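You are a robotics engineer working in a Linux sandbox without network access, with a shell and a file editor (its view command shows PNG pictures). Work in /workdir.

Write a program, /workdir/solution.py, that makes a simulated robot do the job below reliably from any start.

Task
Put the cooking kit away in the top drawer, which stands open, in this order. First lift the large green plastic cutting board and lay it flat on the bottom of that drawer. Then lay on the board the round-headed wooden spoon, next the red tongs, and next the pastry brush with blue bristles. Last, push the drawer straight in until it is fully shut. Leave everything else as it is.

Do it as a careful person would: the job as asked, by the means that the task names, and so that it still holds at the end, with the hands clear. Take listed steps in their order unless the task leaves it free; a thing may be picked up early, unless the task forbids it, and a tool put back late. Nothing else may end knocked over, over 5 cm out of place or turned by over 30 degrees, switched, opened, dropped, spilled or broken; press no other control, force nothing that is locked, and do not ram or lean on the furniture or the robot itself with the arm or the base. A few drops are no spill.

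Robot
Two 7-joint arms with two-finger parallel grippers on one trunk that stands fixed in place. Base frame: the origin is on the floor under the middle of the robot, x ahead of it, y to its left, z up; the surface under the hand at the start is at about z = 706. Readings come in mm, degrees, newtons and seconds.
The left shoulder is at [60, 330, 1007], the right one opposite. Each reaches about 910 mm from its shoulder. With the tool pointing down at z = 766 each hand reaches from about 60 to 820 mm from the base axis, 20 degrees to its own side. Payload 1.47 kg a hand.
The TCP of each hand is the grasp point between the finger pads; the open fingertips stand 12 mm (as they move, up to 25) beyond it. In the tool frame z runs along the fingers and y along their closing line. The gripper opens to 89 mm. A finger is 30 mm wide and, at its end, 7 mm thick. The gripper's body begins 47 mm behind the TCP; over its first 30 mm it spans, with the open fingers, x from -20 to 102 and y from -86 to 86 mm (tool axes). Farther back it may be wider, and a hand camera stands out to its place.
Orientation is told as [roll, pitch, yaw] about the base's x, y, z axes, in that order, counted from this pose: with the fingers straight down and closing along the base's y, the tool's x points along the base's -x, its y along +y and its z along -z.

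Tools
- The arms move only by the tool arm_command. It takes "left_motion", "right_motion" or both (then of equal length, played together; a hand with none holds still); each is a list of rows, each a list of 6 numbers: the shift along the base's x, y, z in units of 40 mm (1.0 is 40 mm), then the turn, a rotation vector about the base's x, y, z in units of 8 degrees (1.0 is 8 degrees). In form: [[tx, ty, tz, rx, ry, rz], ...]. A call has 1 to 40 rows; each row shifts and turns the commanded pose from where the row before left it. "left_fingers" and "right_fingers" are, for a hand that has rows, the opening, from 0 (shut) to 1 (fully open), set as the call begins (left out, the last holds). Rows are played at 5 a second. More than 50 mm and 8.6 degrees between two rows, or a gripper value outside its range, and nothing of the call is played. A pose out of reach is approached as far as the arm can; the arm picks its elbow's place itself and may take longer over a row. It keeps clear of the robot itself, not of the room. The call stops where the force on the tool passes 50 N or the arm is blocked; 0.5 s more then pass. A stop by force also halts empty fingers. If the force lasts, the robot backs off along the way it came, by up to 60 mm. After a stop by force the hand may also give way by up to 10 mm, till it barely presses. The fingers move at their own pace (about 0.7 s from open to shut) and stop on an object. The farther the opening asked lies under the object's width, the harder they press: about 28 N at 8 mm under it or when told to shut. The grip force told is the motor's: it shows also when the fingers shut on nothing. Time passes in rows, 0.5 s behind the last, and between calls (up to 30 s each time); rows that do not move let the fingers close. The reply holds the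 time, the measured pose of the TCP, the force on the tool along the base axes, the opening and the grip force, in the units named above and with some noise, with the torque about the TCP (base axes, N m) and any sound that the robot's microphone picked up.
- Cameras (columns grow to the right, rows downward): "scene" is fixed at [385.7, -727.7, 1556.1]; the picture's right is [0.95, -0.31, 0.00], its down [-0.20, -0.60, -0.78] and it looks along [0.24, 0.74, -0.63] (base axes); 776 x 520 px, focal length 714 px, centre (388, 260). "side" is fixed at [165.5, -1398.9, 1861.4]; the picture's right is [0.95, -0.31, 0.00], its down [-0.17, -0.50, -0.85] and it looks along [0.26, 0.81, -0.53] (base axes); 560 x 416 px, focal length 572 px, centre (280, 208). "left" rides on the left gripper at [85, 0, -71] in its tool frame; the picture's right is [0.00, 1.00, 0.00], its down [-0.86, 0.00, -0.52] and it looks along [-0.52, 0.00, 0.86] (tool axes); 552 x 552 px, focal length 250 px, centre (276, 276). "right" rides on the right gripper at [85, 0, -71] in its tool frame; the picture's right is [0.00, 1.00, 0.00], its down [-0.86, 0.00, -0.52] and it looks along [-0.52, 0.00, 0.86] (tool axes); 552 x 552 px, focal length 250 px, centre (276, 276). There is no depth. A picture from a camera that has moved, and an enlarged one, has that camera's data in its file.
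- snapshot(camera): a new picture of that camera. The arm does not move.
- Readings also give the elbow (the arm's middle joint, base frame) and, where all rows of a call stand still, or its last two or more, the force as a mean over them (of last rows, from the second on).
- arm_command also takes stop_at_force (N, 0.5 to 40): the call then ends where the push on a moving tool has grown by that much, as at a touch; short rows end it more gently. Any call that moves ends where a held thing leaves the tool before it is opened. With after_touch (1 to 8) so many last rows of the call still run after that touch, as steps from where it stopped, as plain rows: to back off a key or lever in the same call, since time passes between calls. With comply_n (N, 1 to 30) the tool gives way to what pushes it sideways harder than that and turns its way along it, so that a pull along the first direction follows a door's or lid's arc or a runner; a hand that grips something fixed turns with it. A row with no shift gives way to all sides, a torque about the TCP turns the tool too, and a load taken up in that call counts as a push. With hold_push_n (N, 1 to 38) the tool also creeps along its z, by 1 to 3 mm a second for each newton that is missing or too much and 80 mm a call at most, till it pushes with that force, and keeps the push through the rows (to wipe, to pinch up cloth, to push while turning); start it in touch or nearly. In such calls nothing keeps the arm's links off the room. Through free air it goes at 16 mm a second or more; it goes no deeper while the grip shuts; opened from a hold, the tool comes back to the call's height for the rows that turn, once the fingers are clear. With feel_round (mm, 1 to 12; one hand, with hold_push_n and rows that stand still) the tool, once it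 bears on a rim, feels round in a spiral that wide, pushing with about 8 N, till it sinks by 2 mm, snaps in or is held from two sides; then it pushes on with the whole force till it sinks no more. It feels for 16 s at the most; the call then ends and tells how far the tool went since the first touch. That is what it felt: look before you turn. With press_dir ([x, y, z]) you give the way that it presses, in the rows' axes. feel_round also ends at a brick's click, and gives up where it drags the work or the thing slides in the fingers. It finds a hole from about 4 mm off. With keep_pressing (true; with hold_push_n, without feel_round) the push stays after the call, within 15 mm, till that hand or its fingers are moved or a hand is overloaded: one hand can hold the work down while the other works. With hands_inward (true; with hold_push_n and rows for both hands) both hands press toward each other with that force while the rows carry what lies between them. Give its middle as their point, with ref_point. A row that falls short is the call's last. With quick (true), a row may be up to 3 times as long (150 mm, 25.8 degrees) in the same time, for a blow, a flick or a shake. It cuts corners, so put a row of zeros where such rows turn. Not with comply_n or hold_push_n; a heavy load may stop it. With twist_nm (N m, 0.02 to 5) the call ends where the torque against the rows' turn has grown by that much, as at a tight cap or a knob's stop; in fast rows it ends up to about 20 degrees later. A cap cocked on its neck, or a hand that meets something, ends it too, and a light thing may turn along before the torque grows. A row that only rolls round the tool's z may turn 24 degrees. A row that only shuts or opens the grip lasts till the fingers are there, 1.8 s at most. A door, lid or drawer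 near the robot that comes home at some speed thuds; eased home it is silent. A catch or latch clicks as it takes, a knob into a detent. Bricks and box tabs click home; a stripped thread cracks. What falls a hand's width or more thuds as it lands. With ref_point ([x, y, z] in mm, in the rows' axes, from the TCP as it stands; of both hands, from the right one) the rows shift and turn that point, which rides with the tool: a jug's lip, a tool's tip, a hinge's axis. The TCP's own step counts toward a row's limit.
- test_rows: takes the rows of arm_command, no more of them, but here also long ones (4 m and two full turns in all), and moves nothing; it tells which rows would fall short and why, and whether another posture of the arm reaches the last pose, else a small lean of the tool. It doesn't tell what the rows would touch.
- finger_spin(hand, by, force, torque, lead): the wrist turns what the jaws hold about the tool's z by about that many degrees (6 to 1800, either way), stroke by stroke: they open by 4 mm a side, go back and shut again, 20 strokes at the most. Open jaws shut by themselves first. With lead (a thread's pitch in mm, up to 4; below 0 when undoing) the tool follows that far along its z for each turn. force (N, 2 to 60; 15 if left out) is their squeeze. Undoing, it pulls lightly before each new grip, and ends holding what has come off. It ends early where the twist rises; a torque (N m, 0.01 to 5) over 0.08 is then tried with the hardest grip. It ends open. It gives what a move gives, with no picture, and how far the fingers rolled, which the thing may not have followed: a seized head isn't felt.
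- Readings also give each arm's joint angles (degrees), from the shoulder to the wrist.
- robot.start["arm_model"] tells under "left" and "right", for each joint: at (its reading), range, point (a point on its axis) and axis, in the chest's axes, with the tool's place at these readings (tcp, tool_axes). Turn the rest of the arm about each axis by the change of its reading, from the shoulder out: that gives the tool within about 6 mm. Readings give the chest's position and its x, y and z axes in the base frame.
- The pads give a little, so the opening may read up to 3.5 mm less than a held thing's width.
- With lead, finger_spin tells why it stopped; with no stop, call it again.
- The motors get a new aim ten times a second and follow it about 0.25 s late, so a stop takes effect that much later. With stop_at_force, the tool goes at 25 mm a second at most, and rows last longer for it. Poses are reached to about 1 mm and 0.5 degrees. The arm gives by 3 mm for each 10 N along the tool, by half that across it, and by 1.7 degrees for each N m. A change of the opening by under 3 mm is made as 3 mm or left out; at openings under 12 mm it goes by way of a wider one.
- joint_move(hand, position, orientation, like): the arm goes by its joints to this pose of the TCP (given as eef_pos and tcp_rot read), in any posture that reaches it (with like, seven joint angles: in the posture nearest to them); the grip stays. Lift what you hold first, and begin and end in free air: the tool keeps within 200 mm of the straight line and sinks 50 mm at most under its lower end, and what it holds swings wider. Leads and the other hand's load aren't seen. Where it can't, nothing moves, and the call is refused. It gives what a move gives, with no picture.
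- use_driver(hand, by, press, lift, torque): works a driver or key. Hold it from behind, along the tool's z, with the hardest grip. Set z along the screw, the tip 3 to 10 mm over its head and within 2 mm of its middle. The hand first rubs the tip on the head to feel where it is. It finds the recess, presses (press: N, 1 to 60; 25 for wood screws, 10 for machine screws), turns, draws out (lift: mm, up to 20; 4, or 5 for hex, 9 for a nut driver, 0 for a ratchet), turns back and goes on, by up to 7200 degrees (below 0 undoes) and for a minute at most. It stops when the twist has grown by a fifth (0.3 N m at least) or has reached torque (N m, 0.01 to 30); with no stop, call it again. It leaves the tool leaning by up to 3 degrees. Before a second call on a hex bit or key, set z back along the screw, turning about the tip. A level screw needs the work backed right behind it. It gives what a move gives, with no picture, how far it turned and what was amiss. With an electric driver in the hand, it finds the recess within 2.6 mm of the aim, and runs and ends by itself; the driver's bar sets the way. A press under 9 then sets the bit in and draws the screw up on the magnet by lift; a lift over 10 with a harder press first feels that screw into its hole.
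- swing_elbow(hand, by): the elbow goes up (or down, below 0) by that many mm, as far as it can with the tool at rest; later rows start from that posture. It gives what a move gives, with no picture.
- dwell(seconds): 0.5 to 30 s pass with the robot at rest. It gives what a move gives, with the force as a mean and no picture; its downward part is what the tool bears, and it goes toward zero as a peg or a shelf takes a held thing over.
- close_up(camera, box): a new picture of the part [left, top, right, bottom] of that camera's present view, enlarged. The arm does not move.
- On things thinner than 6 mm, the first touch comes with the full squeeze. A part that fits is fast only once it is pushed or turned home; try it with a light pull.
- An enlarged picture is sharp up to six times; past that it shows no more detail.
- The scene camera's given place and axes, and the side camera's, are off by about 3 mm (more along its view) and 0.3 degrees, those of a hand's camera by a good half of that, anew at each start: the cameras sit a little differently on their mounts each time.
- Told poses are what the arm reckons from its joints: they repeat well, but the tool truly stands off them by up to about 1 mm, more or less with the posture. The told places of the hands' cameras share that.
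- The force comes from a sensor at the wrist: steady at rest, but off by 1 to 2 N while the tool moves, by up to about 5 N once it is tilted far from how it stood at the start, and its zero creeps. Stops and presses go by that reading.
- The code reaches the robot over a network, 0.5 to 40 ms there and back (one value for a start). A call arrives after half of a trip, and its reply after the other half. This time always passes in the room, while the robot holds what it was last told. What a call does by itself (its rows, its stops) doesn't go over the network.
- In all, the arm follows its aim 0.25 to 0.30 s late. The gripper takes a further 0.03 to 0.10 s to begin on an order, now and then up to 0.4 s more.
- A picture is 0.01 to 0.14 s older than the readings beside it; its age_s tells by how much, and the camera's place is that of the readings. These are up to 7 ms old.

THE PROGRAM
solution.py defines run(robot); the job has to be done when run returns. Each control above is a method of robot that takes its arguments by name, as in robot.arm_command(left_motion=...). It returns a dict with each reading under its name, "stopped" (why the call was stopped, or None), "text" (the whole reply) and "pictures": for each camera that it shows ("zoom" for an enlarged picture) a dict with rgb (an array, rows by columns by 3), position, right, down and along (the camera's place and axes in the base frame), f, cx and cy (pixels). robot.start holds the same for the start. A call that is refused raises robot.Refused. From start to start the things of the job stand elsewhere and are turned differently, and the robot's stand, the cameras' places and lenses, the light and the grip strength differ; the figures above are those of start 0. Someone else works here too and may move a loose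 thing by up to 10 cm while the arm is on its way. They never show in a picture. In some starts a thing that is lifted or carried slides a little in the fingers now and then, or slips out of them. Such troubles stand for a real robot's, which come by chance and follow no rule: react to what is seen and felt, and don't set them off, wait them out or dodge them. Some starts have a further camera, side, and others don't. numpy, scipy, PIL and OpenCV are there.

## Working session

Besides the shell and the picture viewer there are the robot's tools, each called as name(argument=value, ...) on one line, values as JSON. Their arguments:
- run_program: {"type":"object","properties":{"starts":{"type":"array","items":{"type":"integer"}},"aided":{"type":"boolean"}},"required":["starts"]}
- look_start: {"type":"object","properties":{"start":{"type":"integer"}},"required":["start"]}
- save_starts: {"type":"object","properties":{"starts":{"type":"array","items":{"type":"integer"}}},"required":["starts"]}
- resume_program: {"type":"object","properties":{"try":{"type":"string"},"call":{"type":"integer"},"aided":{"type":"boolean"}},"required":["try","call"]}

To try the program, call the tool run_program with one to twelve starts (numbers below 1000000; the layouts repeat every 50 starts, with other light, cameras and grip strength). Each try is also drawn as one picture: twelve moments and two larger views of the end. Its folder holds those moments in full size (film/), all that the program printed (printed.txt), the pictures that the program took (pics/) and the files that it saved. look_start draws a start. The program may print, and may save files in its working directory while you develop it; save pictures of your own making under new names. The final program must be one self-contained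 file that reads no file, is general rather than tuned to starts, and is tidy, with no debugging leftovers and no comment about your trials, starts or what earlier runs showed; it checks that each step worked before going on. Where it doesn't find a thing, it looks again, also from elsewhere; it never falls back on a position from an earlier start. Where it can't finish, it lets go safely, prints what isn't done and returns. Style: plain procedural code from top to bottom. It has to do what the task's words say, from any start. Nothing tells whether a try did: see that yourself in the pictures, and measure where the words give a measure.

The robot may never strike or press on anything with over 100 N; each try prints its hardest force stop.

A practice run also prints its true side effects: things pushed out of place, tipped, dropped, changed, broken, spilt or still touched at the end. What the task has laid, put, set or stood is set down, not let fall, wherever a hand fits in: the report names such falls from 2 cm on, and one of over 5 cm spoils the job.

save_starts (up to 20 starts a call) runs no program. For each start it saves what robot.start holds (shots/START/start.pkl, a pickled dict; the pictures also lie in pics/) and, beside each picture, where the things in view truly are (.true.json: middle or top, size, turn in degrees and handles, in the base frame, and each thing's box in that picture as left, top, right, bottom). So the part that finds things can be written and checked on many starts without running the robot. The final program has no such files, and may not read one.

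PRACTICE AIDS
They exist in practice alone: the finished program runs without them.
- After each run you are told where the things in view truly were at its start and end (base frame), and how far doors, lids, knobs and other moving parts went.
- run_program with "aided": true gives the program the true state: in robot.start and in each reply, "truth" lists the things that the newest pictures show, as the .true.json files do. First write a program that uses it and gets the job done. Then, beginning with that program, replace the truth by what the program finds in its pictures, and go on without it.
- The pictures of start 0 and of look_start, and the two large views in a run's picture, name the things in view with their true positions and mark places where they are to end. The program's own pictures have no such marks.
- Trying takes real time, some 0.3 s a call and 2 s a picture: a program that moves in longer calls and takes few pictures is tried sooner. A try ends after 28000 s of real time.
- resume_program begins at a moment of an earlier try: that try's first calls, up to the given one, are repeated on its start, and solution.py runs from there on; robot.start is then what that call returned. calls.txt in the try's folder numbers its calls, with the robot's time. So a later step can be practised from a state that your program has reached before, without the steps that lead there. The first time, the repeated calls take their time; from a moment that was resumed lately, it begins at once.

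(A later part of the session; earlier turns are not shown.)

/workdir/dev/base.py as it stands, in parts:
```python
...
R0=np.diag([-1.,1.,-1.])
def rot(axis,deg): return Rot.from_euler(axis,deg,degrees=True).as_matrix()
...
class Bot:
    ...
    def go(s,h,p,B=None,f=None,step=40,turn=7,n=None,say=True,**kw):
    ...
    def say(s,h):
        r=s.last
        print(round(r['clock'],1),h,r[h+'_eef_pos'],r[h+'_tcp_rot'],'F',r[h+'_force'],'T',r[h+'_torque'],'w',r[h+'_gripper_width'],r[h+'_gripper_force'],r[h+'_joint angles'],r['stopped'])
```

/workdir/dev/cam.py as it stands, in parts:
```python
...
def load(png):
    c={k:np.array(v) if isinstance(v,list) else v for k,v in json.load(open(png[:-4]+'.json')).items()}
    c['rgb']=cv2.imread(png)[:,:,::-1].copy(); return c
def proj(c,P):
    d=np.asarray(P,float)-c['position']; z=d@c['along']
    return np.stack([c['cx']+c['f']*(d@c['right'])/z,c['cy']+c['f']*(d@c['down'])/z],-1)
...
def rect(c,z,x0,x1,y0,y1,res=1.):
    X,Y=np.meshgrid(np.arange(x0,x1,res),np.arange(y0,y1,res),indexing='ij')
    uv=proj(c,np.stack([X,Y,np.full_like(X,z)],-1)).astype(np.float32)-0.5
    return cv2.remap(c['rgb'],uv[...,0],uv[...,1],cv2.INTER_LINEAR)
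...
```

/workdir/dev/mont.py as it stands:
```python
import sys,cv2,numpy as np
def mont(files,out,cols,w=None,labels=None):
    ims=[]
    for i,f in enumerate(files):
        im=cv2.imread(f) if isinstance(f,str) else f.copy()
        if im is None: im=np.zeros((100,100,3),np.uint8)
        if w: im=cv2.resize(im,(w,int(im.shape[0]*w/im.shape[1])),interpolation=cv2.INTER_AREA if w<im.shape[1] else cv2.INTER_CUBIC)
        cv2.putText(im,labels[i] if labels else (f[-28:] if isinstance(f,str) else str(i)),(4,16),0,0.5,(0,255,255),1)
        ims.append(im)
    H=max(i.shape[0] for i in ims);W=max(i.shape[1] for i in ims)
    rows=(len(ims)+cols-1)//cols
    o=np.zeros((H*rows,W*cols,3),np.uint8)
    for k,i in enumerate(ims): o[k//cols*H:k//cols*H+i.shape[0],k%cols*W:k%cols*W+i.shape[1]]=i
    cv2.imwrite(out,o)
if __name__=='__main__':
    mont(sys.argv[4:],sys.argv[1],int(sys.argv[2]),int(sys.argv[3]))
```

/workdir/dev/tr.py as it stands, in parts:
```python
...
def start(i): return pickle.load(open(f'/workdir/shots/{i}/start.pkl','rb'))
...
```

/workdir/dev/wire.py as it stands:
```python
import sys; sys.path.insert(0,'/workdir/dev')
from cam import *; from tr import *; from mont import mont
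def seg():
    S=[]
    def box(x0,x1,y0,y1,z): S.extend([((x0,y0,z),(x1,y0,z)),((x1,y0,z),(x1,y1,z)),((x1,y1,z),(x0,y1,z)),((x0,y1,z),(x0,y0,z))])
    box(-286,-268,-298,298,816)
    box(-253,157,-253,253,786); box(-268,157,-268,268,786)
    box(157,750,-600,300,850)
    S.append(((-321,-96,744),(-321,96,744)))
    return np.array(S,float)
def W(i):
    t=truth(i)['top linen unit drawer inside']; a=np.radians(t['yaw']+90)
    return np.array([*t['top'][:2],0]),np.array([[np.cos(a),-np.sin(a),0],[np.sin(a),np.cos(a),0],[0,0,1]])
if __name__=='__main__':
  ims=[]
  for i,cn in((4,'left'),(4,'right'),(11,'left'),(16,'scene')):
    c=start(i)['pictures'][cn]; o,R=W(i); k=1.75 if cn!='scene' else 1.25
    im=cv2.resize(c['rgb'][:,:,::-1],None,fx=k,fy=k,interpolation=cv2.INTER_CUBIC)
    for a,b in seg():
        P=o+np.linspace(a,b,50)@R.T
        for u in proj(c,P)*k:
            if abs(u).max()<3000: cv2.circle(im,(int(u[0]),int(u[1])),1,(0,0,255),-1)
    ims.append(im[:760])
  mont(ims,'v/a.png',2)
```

resume_program(try="runs/006_start0", call=20, aided=true)

```text
start 0: the program ran to its end; ended at 55 s after 28 calls; force stops 0; side effects: none; picture: runs/007_start0/film.png
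truly, at the start (base frame, mm): plastic board middle [870.0, 60.0, 917.0], turned -90.0 degrees; top linen unit drawer inside top [513.0, -49.0, 706.0], turned -90.0 degrees; wooden spoon middle [874.0, -109.0, 858.0], turned 180.0 degrees; tongs middle [825.0, -226.0, 865.0], turned 0.0 degrees; pastry brush middle [777.0, -320.0, 856.0], turned 172.0 degrees; top linen unit drawer middle [445.0, -49.0, 725.0], slid to 450.0 (shut 0.0, open 495.0)
truly, at the end (base frame, mm): plastic board middle [556.0, -50.0, 711.0], turned -90.0 degrees; top linen unit drawer inside top [513.0, -49.0, 706.0], turned -90.0 degrees; wooden spoon middle [874.0, -109.0, 858.0], turned 180.0 degrees; tongs middle [825.0, -226.0, 865.0], turned 0.0 degrees; pastry brush middle [777.0, -320.0, 856.0], turned 172.0 degrees; top linen unit drawer middle [446.0, -49.0, 725.0], slid to 449.9 (shut 0.0, open 495.0); pot holder middle [868.0, 60.0, 907.0], turned -91.0 degrees
truly, parts that move: top linen unit drawer slides from 0 (shut) to 495 (open) mm: 450 at the start, 449.9 to 450 on the way, 449.9 at the end; second linen unit drawer slides from 0 (shut) to 495 (open) mm: 0 at the start, 0 to 0 on the way, 0 at the end
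 28. -15.] far 606
40.1 left [432.4, -47.9, 840.8] [-50.0, 0.0, 89.9] F [-1.2, 0.5, -4.5] T [0.04, -0.17, -0.05] w 54.0 1.7 [56.3, 15.3, -0.3, 129.9, -88.7, 39.3, 41.9] None
       plastic board [521.0, -50.0, 772.0] -90.0 28 [705.0, 838.0] corner in tool [  2.  28. -14.] far 636
42.0 left [431.6, -47.0, 799.6] [-48.1, 0.1, 90.2] F [-1.3, 0.7, -4.7] T [0.05, -0.14, -0.06] w 54.0 1.4 [55.7, 21.2, -0.4, 128.2, -92.1, 37.8, 47.0] None
       plastic board [529.0, -50.0, 751.0] -90.0 18 [705.0, 797.0] corner in tool [  3.  29. -12.] far 653
43.6 left [431.3, -48.1, 775.6] [-44.0, 0.0, 90.3] F [-1.5, 0.4, -5.4] T [0.06, -0.08, -0.05] w 54.0 1.7 [54.0, 24.4, -0.2, 126.4, -90.4, 34.1, 45.3] None
       plastic board [538.0, -50.0, 737.0] -90.0 12 [705.0, 769.0] corner in tool [ 2. 27. -3.] far 665
45.7 left [430.8, -48.0, 753.9] [-39.9, 0.1, 90.0] F [-0.3, 0.2, 0.1] T [-0.02, -0.03, -0.02] w 53.6 0.1 [52.0, 27.2, -0.1, 124.9, -89.1, 30.2, 43.4] None
       plastic board [556.0, -50.0, 711.0] -90.0 0 [705.0, 716.0] corner in tool [ 2. 35. 34.] far 686
47.7 left [430.9, -47.7, 743.9] [-39.9, 0.1, 90.0] F [-0.3, 0.4, 0.7] T [-0.06, -0.04, -0.05] w 53.6 0.0 [52.1, 28.9, -0.2, 124.2, -90.7, 30.2, 45.2] stopped in row 7 (left hand): the force on the tool changed by as much as was asked; the commanded pose now lies on the row's line, as far along as the tool got
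       plastic board [556.0, -50.0, 711.0] -90.0 0 [705.0, 716.0] corner in tool [ 2. 28. 26.] far 686
49.1 left [432.5, -48.0, 744.0] [-31.9, -0.1, 89.5] F [-0.1, 0.4, 0.2] T [-0.06, 0.01, -0.04] w 53.6 0.0 [46.8, 28.5, 2.0, 123.4, -78.2, 24.7, 30.0] None
       plastic board [556.0, -50.0, 711.0] -90.0 0 [705.0, 716.0] corner in tool [ 2. 26. 29.] far 686
50.4 left [432.0, -47.6, 741.1] [-24.0, -0.1, 90.1] F [0.1, 0.0, 0.1] T [0.0, 0.02, -0.01] w 53.6 0.1 [40.0, 29.1, 7.2, 122.7, -63.0, 23.2, 13.7] None
       plastic board [556.0, -50.0, 711.0] -90.0 0 [705.0, 716.0] corner in tool [ 2. 20. 30.] far 686
52.0 left [433.6, -47.6, 737.6] [-16.0, 0.0, 90.2] F [0.5, 0.2, 0.2] T [-0.03, 0.08, -0.02] w 53.6 0.1 [31.6, 30.9, 14.9, 120.7, -48.4, 25.2, -2.6] None
       plastic board [556.0, -50.0, 711.0] -90.0 0 [705.0, 716.0] corner in tool [ 2. 16. 29.] far 686
54.5 left [429.1, -47.5, 937.3] [-16.0, 0.0, 90.2] F [0.2, 0.3, 0.0] T [-0.03, 0.03, -0.01] w 53.6 0.1 [22.7, 6.7, 27.8, 118.1, -21.1, 47.5, -26.5] None
       plastic board [556.0, -50.0, 711.0] -90.0 0 [705.0, 716.0] corner in tool [  2.  67. 222.] far 686
```

```bash
cd /workdir; cat > solution.py <<'E'
def run(robot):
    exec(open('/workdir/dev/base.py').read(),globals())
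    import sys; sys.path.insert(0,'/workdir/dev')
    from cam import proj
    b=Bot(robot); h='right'
    def G(tilt,yaw=0): return rot('z',yaw)@rot('y',-tilt)@rot('z',180)@R0
    def jm(h,p,B,**k):
        b.last=robot.joint_move(hand=h,position=[float(x) for x in p],orientation=[float(x) for x in Rot.from_matrix(B@R0.T).as_euler('xyz',degrees=True)],**k); b.say(h); print(b.last['text'][-300:])
    b.go('left',[350,350,1100],R0)
    jm(h,[720,-200,1060],G(35,10),like=[20,20,0,100,0,60,0])
    c=robot.snapshot(camera=h)['pictures'][h]
    for P,s in(([874,-109,856],75),([825,-226,865],75),([777,-320,856],65)):
        u=proj(c,P); s=s*1.6
        robot.close_up(camera=h,box=[int(max(0,u[0]-s)),int(max(0,u[1]-s)),int(u[0]+s),int(u[1]+s)])
    jm('left',[640,-20,960],G(80,-55))
    robot.snapshot(camera='left')
    robot.snapshot(camera='scene')
    c=robot.start['pictures']['scene']
    robot.close_up(camera='scene',box=[470,280,720,480])
E
```

```text
(no output)
```

resume_program(try="runs/007_start0", call=48, aided=true)

```text
start 0: the program ran to its end; ended at 66 s after 10 calls; force stops 0; side effects: none; picture: runs/008_start0/film.png
truly, at the start (base frame, mm): plastic board middle [870.0, 60.0, 917.0], turned -90.0 degrees; top linen unit drawer inside top [513.0, -49.0, 706.0], turned -90.0 degrees; wooden spoon middle [874.0, -109.0, 858.0], turned 180.0 degrees; tongs middle [825.0, -226.0, 865.0], turned 0.0 degrees; pastry brush middle [777.0, -320.0, 856.0], turned 172.0 degrees; top linen unit drawer middle [445.0, -49.0, 725.0], slid to 450.0 (shut 0.0, open 495.0)
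truly, at the end (base frame, mm): plastic board middle [556.0, -50.0, 711.0], turned -90.0 degrees; top linen unit drawer inside top [513.0, -49.0, 706.0], turned -90.0 degrees; wooden spoon middle [874.0, -109.0, 858.0], turned 180.0 degrees; tongs middle [825.0, -226.0, 865.0], turned 0.0 degrees; pastry brush middle [777.0, -320.0, 856.0], turned 172.0 degrees; top linen unit drawer middle [446.0, -49.0, 725.0], slid to 449.9 (shut 0.0, open 495.0); pot holder middle [868.0, 60.0, 907.0], turned -91.0 degrees; folded tea towel middle [870.0, 60.0, 893.0], turned -90.0 degrees; folded tea towel middle [870.0, 60.0, 876.0], turned -90.0 degrees; trivet middle [870.0, 60.0, 859.0], turned -90.0 degrees; tall white cup middle [936.0, -365.0, 909.0], turned -90.0 degrees; glass tumbler middle [796.0, -468.0, 901.0], turned -90.0 degrees; tall white cup middle [1036.0, -365.0, 909.0], turned -90.0 degrees; glass tumbler middle [802.0, -554.0, 901.0], turned -90.0 degrees; wire draining rack middle [923.0, -520.0, 853.0], turned -90.0 degrees; cream enamel tray middle [967.0, -518.0, 877.0], turned -89.0 degrees
truly, parts that move: top linen unit drawer slides from 0 (shut) to 495 (open) mm: 450 at the start, 449.9 to 450 on the way, 449.9 at the end
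58.2 left [348.6, 350.3, 1100.3] [-0.1, 0.1, -0.2] F [0.4, 0.6, 0.2] T [-0.07, 0.05, 0.0] w 53.6 0.1 [26.4, -39.3, -19.8, 126.5, -12.2, 91.1, -169.6] None
62.0 right [719.7, -200.1, 1060.2] [-0.1, 34.9, -170.1] F [-1.0, 1.9, -0.2] T [-0.25, -0.2, -0.21] w 88.8 0.1 [33.0, 15.4, -24.2, 98.1, 10.0, 33.1, -5.0] None
, 1.9, -0.2]
right_torque: [-0.25, -0.2, -0.21]
right_gripper_width: 88.8
right_gripper_force: 0.1
right_joint angles: [33.0, 15.4, -24.2, 98.1, 10.0, 33.1, -5.0]
right_elbow: [175.9, -279.9, 1276.9]
chest position: [-0.2, -0.2, 1006.9]
chest axes: [[1.0, 0.0, 0.0], [0.0, 1.0, 0.0], [0.0, 0.0, 1.0]]
65.8 left [640.5, -19.9, 959.6] [-0.7, 80.0, 124.5] F [0.0, 0.9, -0.8] T [-0.13, -0.07, -0.08] w 53.6 0.0 [44.0, 23.6, -22.5, 114.7, 135.5, 49.9, -143.7] None
, 1.8, -0.5]
right_torque: [-0.23, -0.2, -0.19]
right_gripper_width: 88.8
right_gripper_force: 0.0
right_joint angles: [33.0, 15.5, -24.2, 98.0, 10.0, 33.1, -5.1]
right_elbow: [175.9, -279.9, 1276.9]
chest position: [-0.2, -0.2, 1006.9]
chest axes: [[1.0, 0.0, 0.0], [0.0, 1.0, 0.0], [0.0, 0.0, 1.0]]
```

```bash
cd /workdir; ls runs/008_start0/pics/*.png;  python3 dev/mont.py v/a.png 3 640 $(ls runs/008_start0/pics/*.png | tail -n 7 | grep -v scene)
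```

```text
runs/008_start0/pics/059_scene.png
runs/008_start0/pics/063_right.png
runs/008_start0/pics/064_zoom.png
runs/008_start0/pics/065_zoom.png
runs/008_start0/pics/066_zoom.png
runs/008_start0/pics/068_left.png
runs/008_start0/pics/069_scene.png
runs/008_start0/pics/070_zoom.png
```

View /workdir/v/a.png

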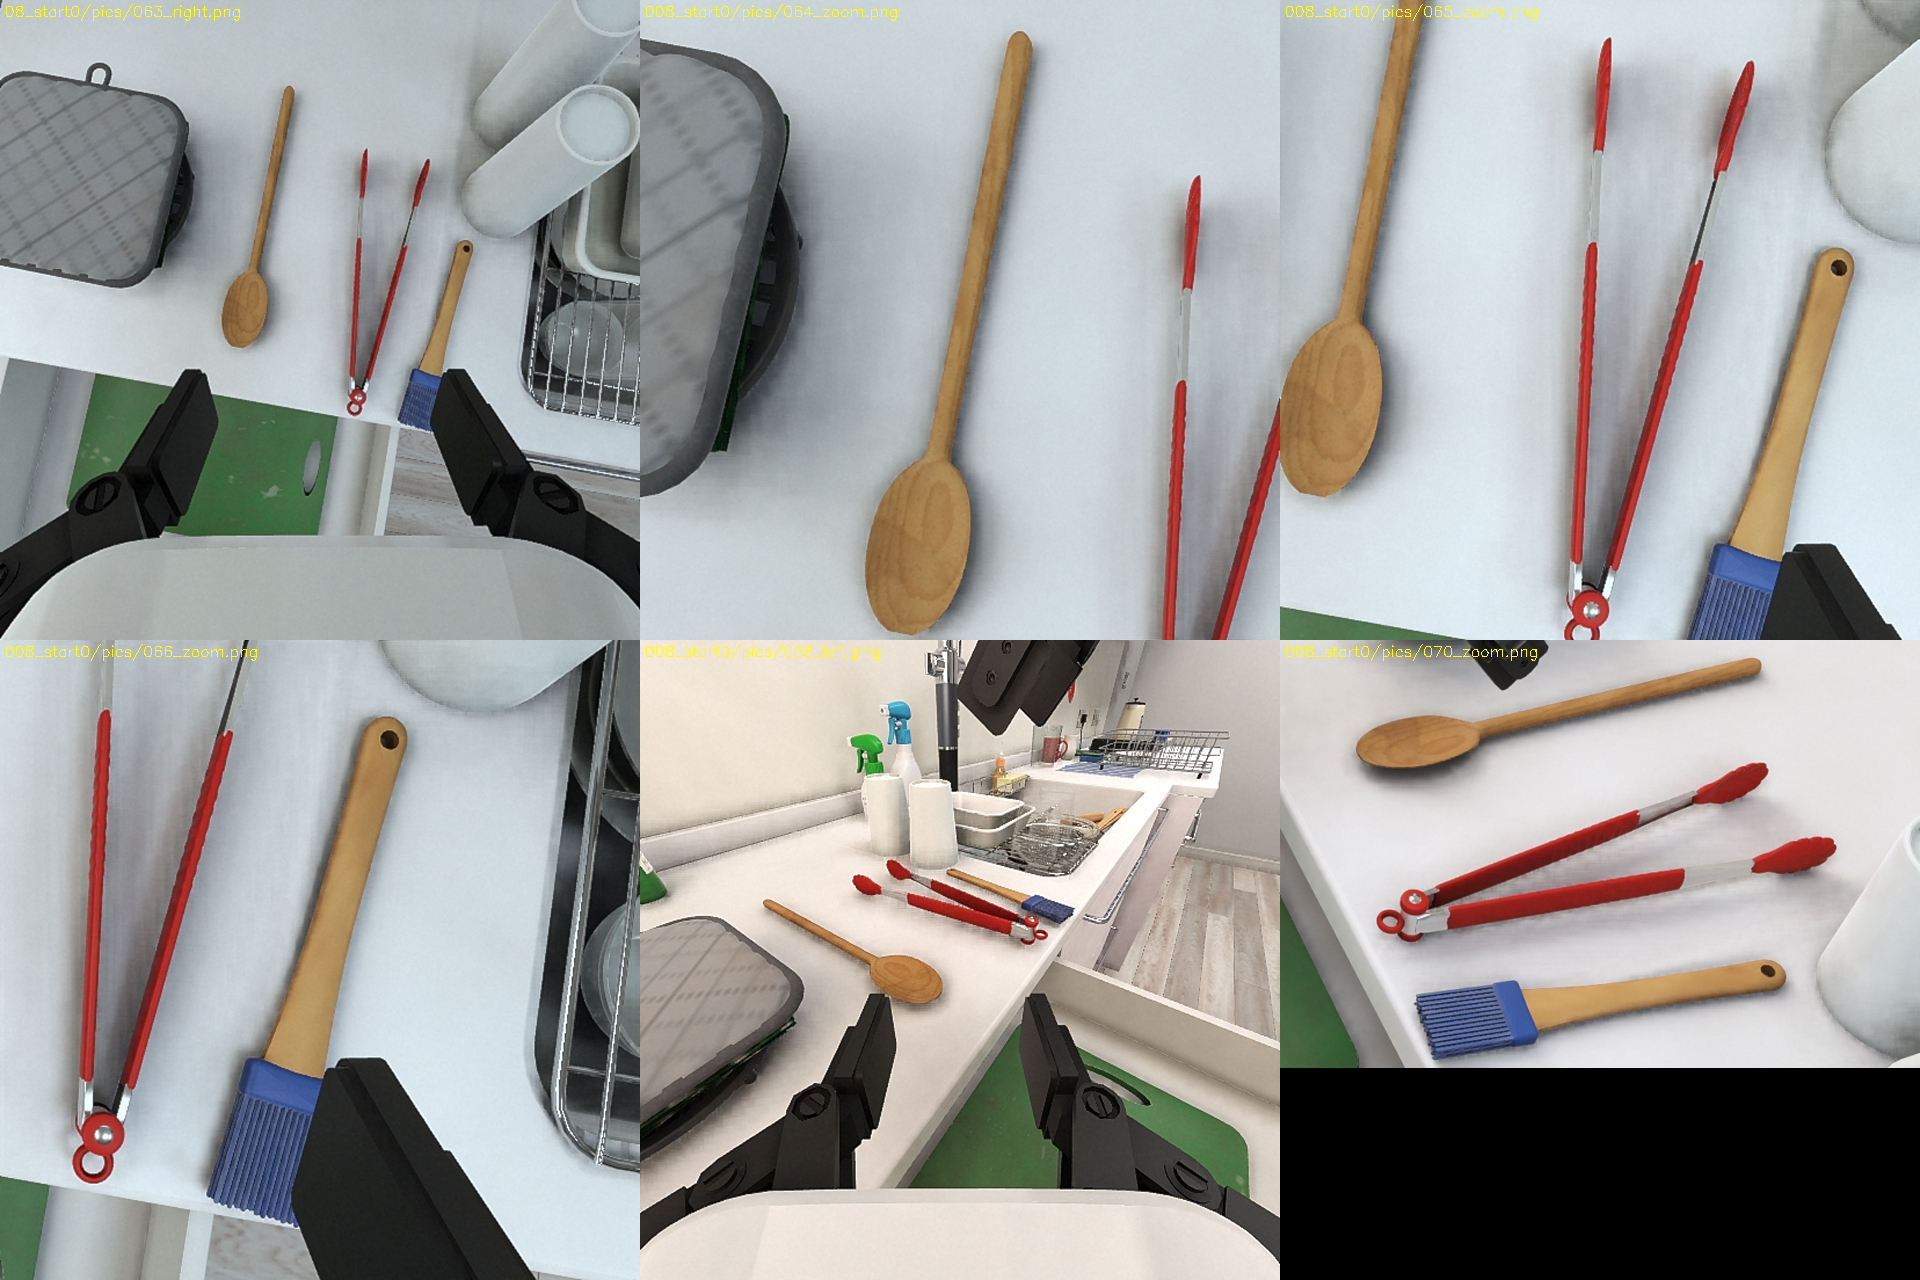

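```bash
cd /workdir; python3 - <<'E'
import sys; sys.path.insert(0,'dev')
from cam import *
c=load('runs/008_start0/pics/063_right.png')
def prof(c,z,x0,x1,y0,y1,kind):
    im=rect(c,z,x0,x1,y0,y1,.5).astype(float)
    r,g,b=im[...,0],im[...,1],im[...,2]
    m={'wood':(r-b>25)&(g>0.55*r),'red':(r-g>45)&(g<0.5*r),'brush':((r-b>25)&(g>0.55*r))|(b-r>30)}[kind]
    xs=np.where(m.any(1))[0]; print(kind,'x',x0+xs[0]/2,x0+xs[-1]/2)
    out=[]
    for i in range(xs[0]+2,xs[-1],16):
        d=np.diff(np.r_[0,m[i],0].astype(int)); a=np.where(d==1)[0];e=np.where(d==-1)[0]
        out.append(f"{x0+i/2:.0f}:"+','.join(f"{y0+(p+q)/4:.1f}/{(q-p)/2:.0f}" for p,q in zip(a,e) if q-p>2))
    print(' '.join(out))
prof(c,858,700,1050,-150,-70,'wood')
prof(c,868,660,1000,-280,-170,'red')
prof(load('runs/008_start0/pics/066_zoom.png'),858,660,900,-350,-280,'brush')
E
cat > solution.py <<'E'
def run(robot):
    exec(open('/workdir/dev/base.py').read(),globals())
    b=Bot(robot); h='right'
    def G(tilt,yaw=0): return rot('z',yaw)@rot('y',-tilt)@rot('z',180)@R0
    def jm(h,p,B,**k):
        b.last=robot.joint_move(hand=h,position=[float(x) for x in p],orientation=[float(x) for x in Rot.from_matrix(B@R0.T).as_euler('xyz',degrees=True)],**k); b.say(h)
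    def tr(*names,cam='right'):
        r=robot.snapshot(camera=cam)
        for t in r['truth']:
            if t['name'] in names: print('      ',t['name'],t['centre'],t['yaw'],t['tilt'],t['foot_top_z'],t['size'])
    def hold(): b.last=robot.dwell(seconds=0.5); b.say(h)
    b.go('left',[350,350,1100],R0)
    jm(h,[720,-200,1060],G(35,10),like=[20,20,0,100,0,60,0])
    for name,x,y,yaw,tilt,f in(('wooden spoon',835,-109,0,35,.35),('tongs',790,-226,0,35,.75),('pastry brush',765,-318,-8,25,.45)):
        B=G(tilt,yaw);t=np.radians(tilt)
        p=np.array([x,y,850+1.5])+[0,0,15*np.sin(t)]-24.5*B[:,2]
        b.go(h,p+[-10,0,50],B,f=f)
        hold()
        b.go(h,p,B,step=6,stop_at_force=3)
        b.go(h,p,B,f=0,n=5)
        tr(name)
        b.go(h,p+[0,0,40],B,step=10)
        hold();tr(name)
        b.go(h,p+[0,0,1],B,step=10)
        b.go(h,p+[0,0,1],B,f=f,n=4)
        b.go(h,p+[-20,0,80],B)
        tr(name)
E
```

```text
wood x 723.5 1020.5
724:-109.0/15 732:-108.8/32 740:-109.0/40 748:-109.0/44 756:-109.0/47 764:-109.2/48 772:-109.0/47 780:-109.0/44 788:-109.2/40 796:-109.5/32 804:-109.8/18 812:-109.8/12 820:-109.8/12 828:-109.8/12 836:-110.0/11 844:-110.0/12 852:-110.2/12 860:-110.0/12 868:-110.2/12 876:-110.5/12 884:-110.2/12 892:-110.5/12 900:-110.5/12 908:-110.2/12 916:-110.5/12 924:-110.8/12 932:-110.8/12 940:-110.8/12 948:-110.8/12 956:-111.0/13 964:-110.8/12 972:-110.8/12 980:-111.0/13 988:-111.0/13 996:-111.0/13 1004:-111.2/12 1012:-111.2/12
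red x 679.0 954.5
680:-239.8/8 688:-245.0/2,-234.5/2 696:-247.8/2,-235.5/4 704:-241.2/6 712: 720:-248.2/4,-231.8/4 728:-249.0/5,-230.5/4 736:-250.2/4,-230.0/4 744:-251.0/5,-229.0/4 752:-252.0/5,-228.0/4 760:-252.8/6,-227.2/4 768:-253.8/4,-226.0/4 776:-254.5/5,-225.0/4 784:-255.5/5,-224.2/4 792:-256.5/5,-223.2/4 800:-257.2/6,-222.2/4 808:-258.2/6,-221.8/4 816:-259.0/5,-220.5/4 824:-260.0/5,-219.5/4 832:-261.2/6,-218.8/4 840:-262.0/5,-217.5/4 848:-262.8/4,-216.8/4 856:-263.8/4,-215.8/4 864: 872: 880: 888: 896: 904:-268.0/4,-211.0/3 912:-268.8/6,-210.5/4 920:-269.0/6,-209.2/4 928:-270.2/6,-208.5/5 936:-271.2/6,-208.0/5 944:-272.8/6,-207.5/4 952:-273.5/3,-207.0/2
brush x 672.5 880.0
674:-323.8/2,-318.8/2 682:-304.5/33 690:-305.2/30 698:-306.2/30 706:-307.2/30 714:-308.5/30 722:-309.2/32 730:-310.5/31 738:-313.5/25 746:-314.2/24 754:-315.5/22 762:-316.5/20 770:-317.5/19 778:-318.5/18 786:-319.8/18 794:-320.5/17 802:-321.5/17 810:-322.5/17 818:-323.5/17 826:-324.5/17 834:-325.5/17 842:-326.8/18 850:-327.8/18 858:-328.5/18 866:-329.8/18 874:-330.2/18
```

resume_program(try="runs/007_start0", call=48, aided=true)

```text
start 0: the program ran to its end; ended at 104 s after 38 calls; force stops 0; side effects: none; picture: runs/009_start0/film.png
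truly, at the start (base frame, mm): plastic board middle [870.0, 60.0, 917.0], turned -90.0 degrees; top linen unit drawer inside top [513.0, -49.0, 706.0], turned -90.0 degrees; wooden spoon middle [874.0, -109.0, 858.0], turned 180.0 degrees; tongs middle [825.0, -226.0, 865.0], turned 0.0 degrees; pastry brush middle [777.0, -320.0, 856.0], turned 172.0 degrees; top linen unit drawer middle [445.0, -49.0, 725.0], slid to 450.0 (shut 0.0, open 495.0)
truly, at the end (base frame, mm): plastic board middle [556.0, -50.0, 711.0], turned -90.0 degrees; top linen unit drawer inside top [513.0, -49.0, 706.0], turned -90.0 degrees; wooden spoon middle [874.0, -108.0, 858.0], turned 180.0 degrees; tongs middle [829.0, -211.0, 865.0], turned -1.0 degrees; pastry brush middle [782.0, -377.0, 856.0], turned 171.0 degrees; top linen unit drawer middle [446.0, -49.0, 725.0], slid to 449.9 (shut 0.0, open 495.0); glass tumbler middle [796.0, -468.0, 901.0], turned -90.0 degrees; tall white cup middle [936.0, -365.0, 909.0], turned -90.0 degrees; glass tumbler middle [802.0, -554.0, 901.0], turned -90.0 degrees; wire draining rack middle [923.0, -520.0, 853.0], turned -90.0 degrees; tall white cup middle [1036.0, -365.0, 909.0], turned -90.0 degrees; cream enamel tray middle [967.0, -518.0, 877.0], turned -89.0 degrees; white enamel dish middle [970.0, -543.0, 883.0], turned -91.0 degrees; pot holder middle [868.0, 60.0, 907.0], turned -91.0 degrees; folded tea towel middle [870.0, 60.0, 893.0], turned -90.0 degrees; folded tea towel middle [870.0, 60.0, 876.0], turned -90.0 degrees
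truly, parts that move: top linen unit drawer slides from 0 (shut) to 495 (open) mm: 450 at the start, 449.9 to 450 on the way, 449.9 at the end; second linen unit drawer slides from 0 (shut) to 495 (open) mm: 0 at the start, 0 to 0 on the way, 0 at the end; soap dispenser pump slides from 0 (shut) to 13 (open) mm: -0 at the start, -0 to -0 on the way, -0 at the end
2 26.5 [25.8, 34.1, -19.4, 94.8, 11.5, 18.3, 2.7] None
85.2 right [775.6, -225.9, 919.4] [0.0, 35.1, -179.6] F [-0.8, 1.5, -1.6] T [-0.21, -0.09, -0.16] w 13.2 25.7 [25.7, 34.1, -19.4, 94.8, 11.5, 18.3, 2.7] None
       tongs [828.0, -227.0, 903.0] -7.0 0 [888.0, 919.0] [269.0, 45.0, 30.0]
86.5 right [776.0, -226.6, 881.3] [0.0, 35.1, 179.8] F [-0.8, 1.6, -1.3] T [-0.22, -0.13, -0.16] w 13.2 25.2 [24.8, 37.6, -18.0, 95.8, 12.4, 13.8, 2.8] None
89.0 right [776.2, -226.1, 880.8] [0.1, 35.0, 179.8] F [-0.8, 1.9, -0.4] T [-0.25, -0.17, -0.17] w 66.8 0.0 [25.0, 37.8, -18.1, 95.7, 12.4, 13.9, 2.9] None
90.3 right [755.2, -226.0, 960.4] [-0.2, 34.8, 180.0] F [-0.7, 1.5, -0.1] T [-0.21, -0.13, -0.16] w 66.8 0.1 [28.5, 27.3, -21.8, 98.5, 8.7, 21.7, 4.7] None
       tongs [829.0, -211.0, 865.0] -1.0 0 [850.0, 880.0] [269.0, 45.0, 30.0]
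91.4 right [744.2, -316.6, 929.8] [0.0, 25.2, 172.3] F [-0.5, 1.4, -0.2] T [-0.2, -0.1, -0.09] w 40.0 0.1 [22.7, 29.8, -24.5, 95.1, 13.1, 33.0, 1.9] None
92.5 right [744.4, -317.0, 930.3] [0.1, 25.3, 172.3] F [-0.4, 1.4, -0.3] T [-0.21, -0.11, -0.09] w 40.0 0.0 [22.8, 29.8, -24.6, 95.1, 13.0, 32.9, 2.1] None
95.0 right [754.4, -316.5, 879.9] [0.0, 24.8, 171.9] F [-0.5, 1.0, -0.2] T [-0.17, -0.1, -0.07] w 40.0 0.0 [20.7, 35.7, -22.2, 94.1, 15.2, 28.6, 1.3] None
97.0 right [754.7, -316.9, 879.8] [0.0, 24.8, 171.9] F [-0.6, 1.1, -0.2] T [-0.18, -0.11, -0.08] w 0.0 22.6 [20.6, 35.7, -22.2, 94.0, 15.3, 28.6, 1.3] None
       pastry brush [782.0, -377.0, 856.0] 171.0 0 [850.0, 861.0] [206.0, 36.0, 11.0]
98.5 right [755.1, -316.0, 920.4] [0.0, 24.9, 171.9] F [-0.4, 1.1, -0.2] T [-0.18, -0.09, -0.08] w 0.0 22.1 [21.4, 32.6, -23.5, 92.0, 13.4, 33.6, 2.5] None
99.5 right [755.0, -316.3, 920.1] [0.0, 24.8, 171.9] F [-0.6, 1.1, -0.2] T [-0.18, -0.11, -0.08] w 0.0 23.0 [21.4, 32.7, -23.5, 92.0, 13.4, 33.6, 2.5] None
       pastry brush [782.0, -377.0, 856.0] 171.0 0 [850.0, 861.0] [206.0, 36.0, 11.0]
100.9 right [754.8, -317.1, 880.4] [0.1, 25.3, 171.9] F [-0.4, 1.1, 0.0] T [-0.18, -0.09, -0.08] w 0.0 22.4 [20.5, 35.5, -21.9, 94.4, 14.7, 27.9, 1.6] None
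102.2 right [754.7, -316.8, 881.5] [0.1, 25.3, 172.4] F [-0.5, 0.9, -0.3] T [-0.15, -0.11, -0.06] w 40.0 0.1 [20.2, 35.3, -21.6, 94.5, 14.8, 27.9, 1.1] None
103.5 right [734.4, -316.3, 960.6] [-0.2, 24.7, 171.9] F [-0.7, 1.0, -0.1] T [-0.17, -0.12, -0.07] w 40.0 0.0 [23.2, 26.0, -24.9, 95.1, 10.4, 36.8, 3.9] None
       pastry brush [782.0, -377.0, 856.0] 171.0 0 [850.0, 861.0] [206.0, 36.0, 11.0]
```

```bash
cd /workdir; cut -c1-150 runs/009_start0/printed.txt | sed -n 3,22p;  python3 dev/mont.py v/a.png 3 560 $(ls runs/009_start0/pics/*right.png | tail -n 9 | head -6)
```

```text
63.4 right [811.0, -108.4, 929.1] [0.2, 35.1, -179.5] F [-1.1, 1.3, -0.8] T [-0.17, -0.23, -0.12] w 30.8 0.1 [34.8, 47.4, -24.8, 72.1, 10.3, 30.1, 15.
64.4 right [810.7, -108.1, 929.3] [0.2, 35.2, -179.4] F [-1.0, 1.4, -0.4] T [-0.2, -0.19, -0.15] w 30.8 0.1 [34.9, 47.3, -24.8, 72.3, 10.3, 30.0, 14.9
67.0 right [820.7, -109.0, 880.4] [0.2, 35.2, -179.9] F [-1.0, 1.4, -0.5] T [-0.2, -0.21, -0.15] w 30.8 0.0 [33.3, 53.2, -23.6, 70.2, 11.0, 26.3, 15.8
68.7 right [820.8, -109.1, 880.9] [0.0, 34.7, 180.0] F [-0.8, 1.4, 0.2] T [-0.22, -0.22, -0.16] w 10.8 27.5 [33.0, 53.2, -23.3, 69.7, 11.1, 27.1, 15.6
       wooden spoon [874.0, -109.0, 858.0] 179.0 1 [850.0, 866.0] [299.0, 48.0, 16.0]
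70.0 right [820.5, -109.8, 919.3] [-0.6, 34.8, 179.6] F [-0.9, 1.5, -1.1] T [-0.21, -0.18, -0.17] w 10.8 28.5 [32.9, 50.1, -23.5, 68.6, 10.6, 30.8, 15
71.0 right [820.8, -109.4, 919.7] [-0.6, 34.8, 179.6] F [-1.0, 1.5, -0.9] T [-0.21, -0.19, -0.16] w 10.8 27.8 [32.9, 50.1, -23.5, 68.5, 10.6, 30.9, 15
       wooden spoon [874.0, -109.0, 897.0] 179.0 2 [888.0, 906.0] [299.0, 48.0, 16.0]
72.4 right [820.8, -109.2, 881.2] [0.2, 35.2, -179.9] F [-1.0, 1.6, -0.8] T [-0.22, -0.18, -0.16] w 10.8 27.8 [33.1, 53.1, -23.2, 70.1, 10.5, 26.4, 16
73.7 right [820.7, -109.0, 881.0] [0.2, 35.2, -179.9] F [-1.0, 1.3, -0.4] T [-0.19, -0.19, -0.14] w 30.4 0.1 [33.1, 53.1, -23.2, 70.1, 10.5, 26.4, 16.
75.0 right [800.9, -108.8, 961.0] [-0.1, 35.0, 179.9] F [-0.8, 1.6, 0.0] T [-0.22, -0.15, -0.16] w 30.4 0.1 [35.6, 43.3, -25.0, 73.7, 8.5, 32.7, 16.1]
       wooden spoon [874.0, -108.0, 858.0] 180.0 0 [850.0, 866.0] [299.0, 48.0, 16.0]
77.1 right [767.0, -224.9, 929.4] [-0.1, 34.9, 179.9] F [-1.1, 1.4, -0.4] T [-0.19, -0.21, -0.15] w 66.8 0.0 [27.4, 31.9, -20.8, 96.7, 11.2, 18.9, 3.5
78.1 right [767.1, -224.8, 929.8] [-0.1, 34.9, 179.9] F [-1.1, 1.4, -0.4] T [-0.19, -0.21, -0.15] w 66.8 0.0 [27.4, 31.9, -20.8, 96.7, 11.2, 18.9, 3.5
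80.7 right [775.9, -226.4, 880.1] [-0.1, 34.9, 179.9] F [-1.1, 0.7, -0.2] T [-0.19, -0.17, -0.16] w 66.8 0.2 [24.8, 37.7, -17.9, 95.7, 12.9, 13.9, 2.3
82.8 right [776.0, -225.7, 881.1] [0.3, 35.0, 180.0] F [-0.1, 1.9, 1.8] T [-0.19, -0.27, -0.21] w 13.2 25.4 [25.4, 37.8, -18.6, 95.7, 12.5, 13.9, 2.9]
       tongs [828.0, -228.0, 865.0] -8.0 0 [850.0, 880.0] [269.0, 45.0, 30.0]
84.1 right [775.4, -225.8, 919.3] [0.0, 35.0, -179.6] F [-0.8, 1.4, -1.6] T [-0.19, -0.1, -0.14] w 13.2 26.5 [25.8, 34.1, -19.4, 94.8, 11.5, 18.3, 2.7
85.2 right [775.6, -225.9, 919.4] [0.0, 35.1, -179.6] F [-0.8, 1.5, -1.6] T [-0.21, -0.09, -0.16] w 13.2 25.7 [25.7, 34.1, -19.4, 94.8, 11.5, 18.3, 2.
       tongs [828.0, -227.0, 903.0] -7.0 0 [888.0, 919.0] [269.0, 45.0, 30.0]
```

View /workdir/v/a.png

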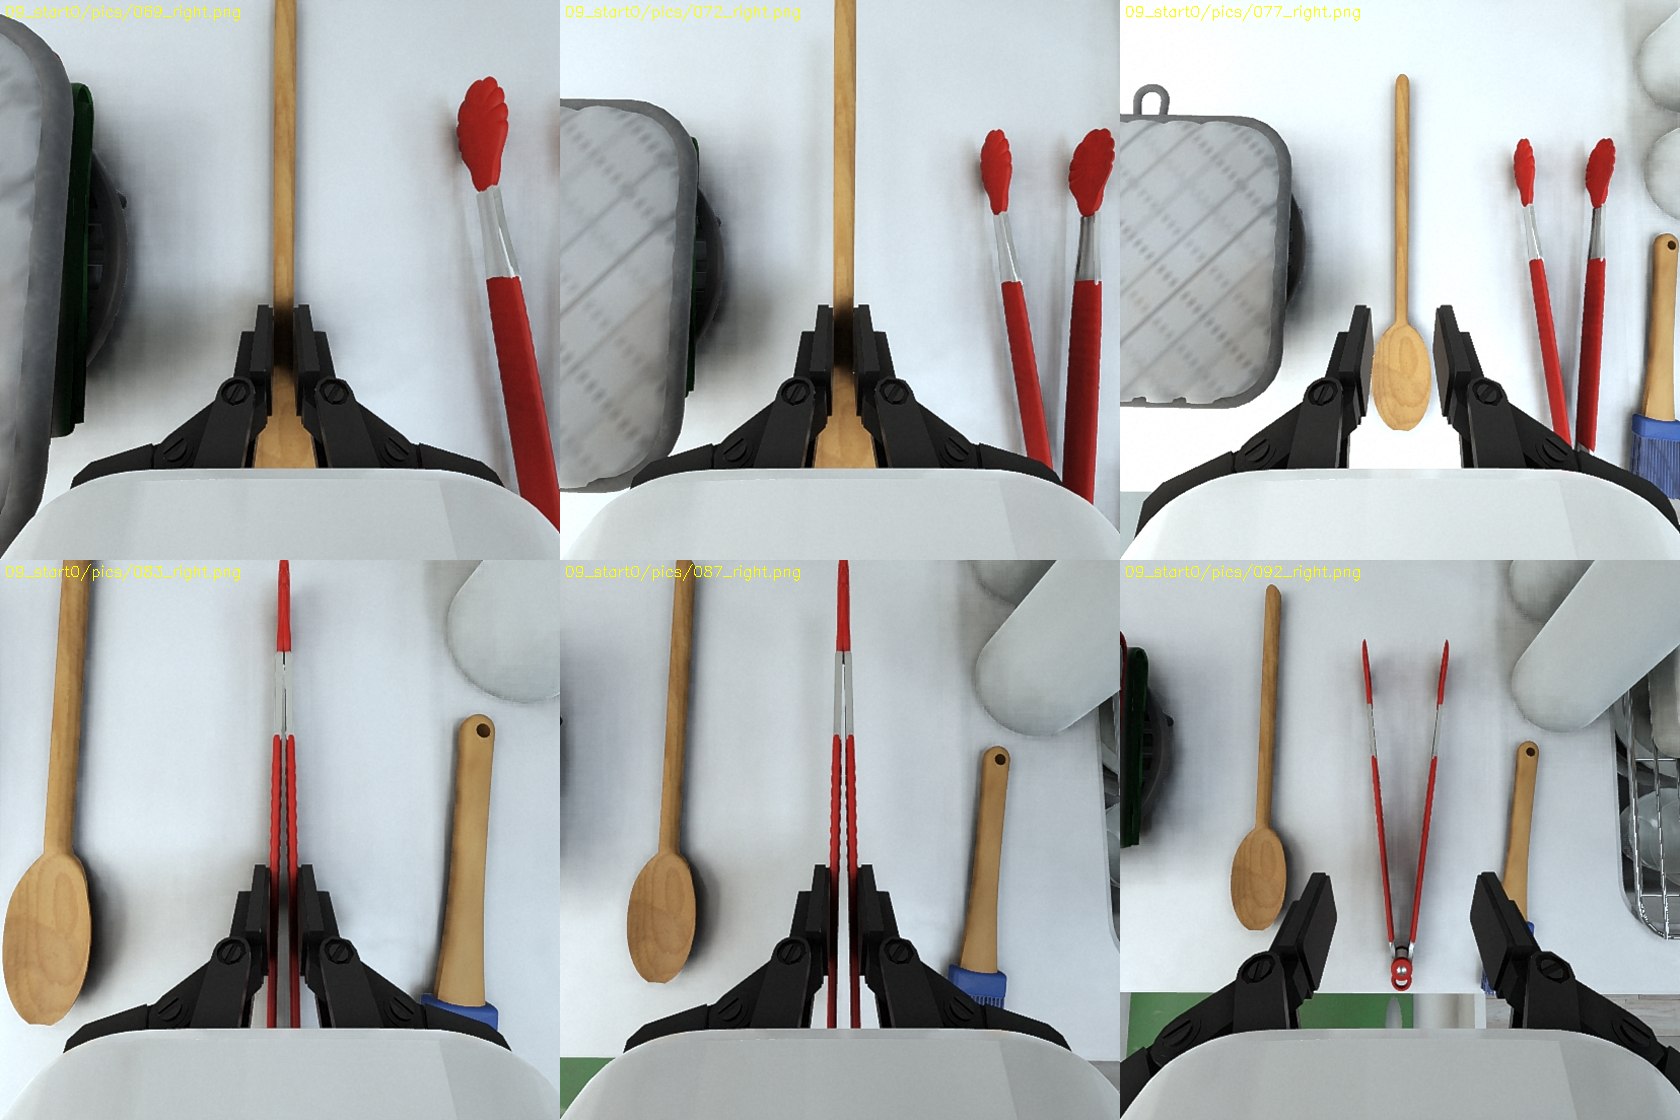

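```bash
cd /workdir; python3 - <<'E'
import sys; sys.path.insert(0,'dev')
from wire import *
def boxseg(lo,hi):
    import itertools
    C=[np.array(c,float) for c in itertools.product(*zip(lo,hi))]
    return [(a,b) for a,b in itertools.combinations(C,2) if (a!=b).sum()==1]
room=[((-1500,790,0),(760,800,2000)),((-900,700,990),(500,800,1030)),((750,-1500,850),(760,800,1500)),((620,-40,850),(700,40,1020)),((375,-362,850),(570,-270,968)),((225,-1100,850),(700,-375,950)),((480,-800,850),(720,-560,1260))]
bot=[((-150,-470,700),(160,470,740)),((-90,-25,740),(-40,25,1800))]
ims=[]
for i,cn in((2,'scene'),(0,'side'),(35,'side'),(10,'side'),(13,'scene'),(14,'scene')):
    c=start(i)['pictures'][cn]; o,R=W(i); k=640/c['rgb'].shape[1]
    im=cv2.resize(c['rgb'][:,:,::-1],None,fx=k,fy=k,interpolation=cv2.INTER_CUBIC)
    for B,oo,RR,col in [(b,o,R,(0,0,255)) for b in room]+[(b,np.zeros(3),np.eye(3),(255,0,0)) for b in bot]:
      for a,b in boxseg(*B):
        P=oo+np.linspace(a,b,int(np.linalg.norm(a-b)/12)+2)@RR.T
        P=P[(P-c['position'])@c['along']>50]
        for u in proj(c,P)*k:
            if abs(u).max()<3000: cv2.circle(im,(int(u[0]),int(u[1])),0,col,-1)
    ims.append(im)
mont(ims,'v/a.png',3)
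E
```

```text
(no output)
```

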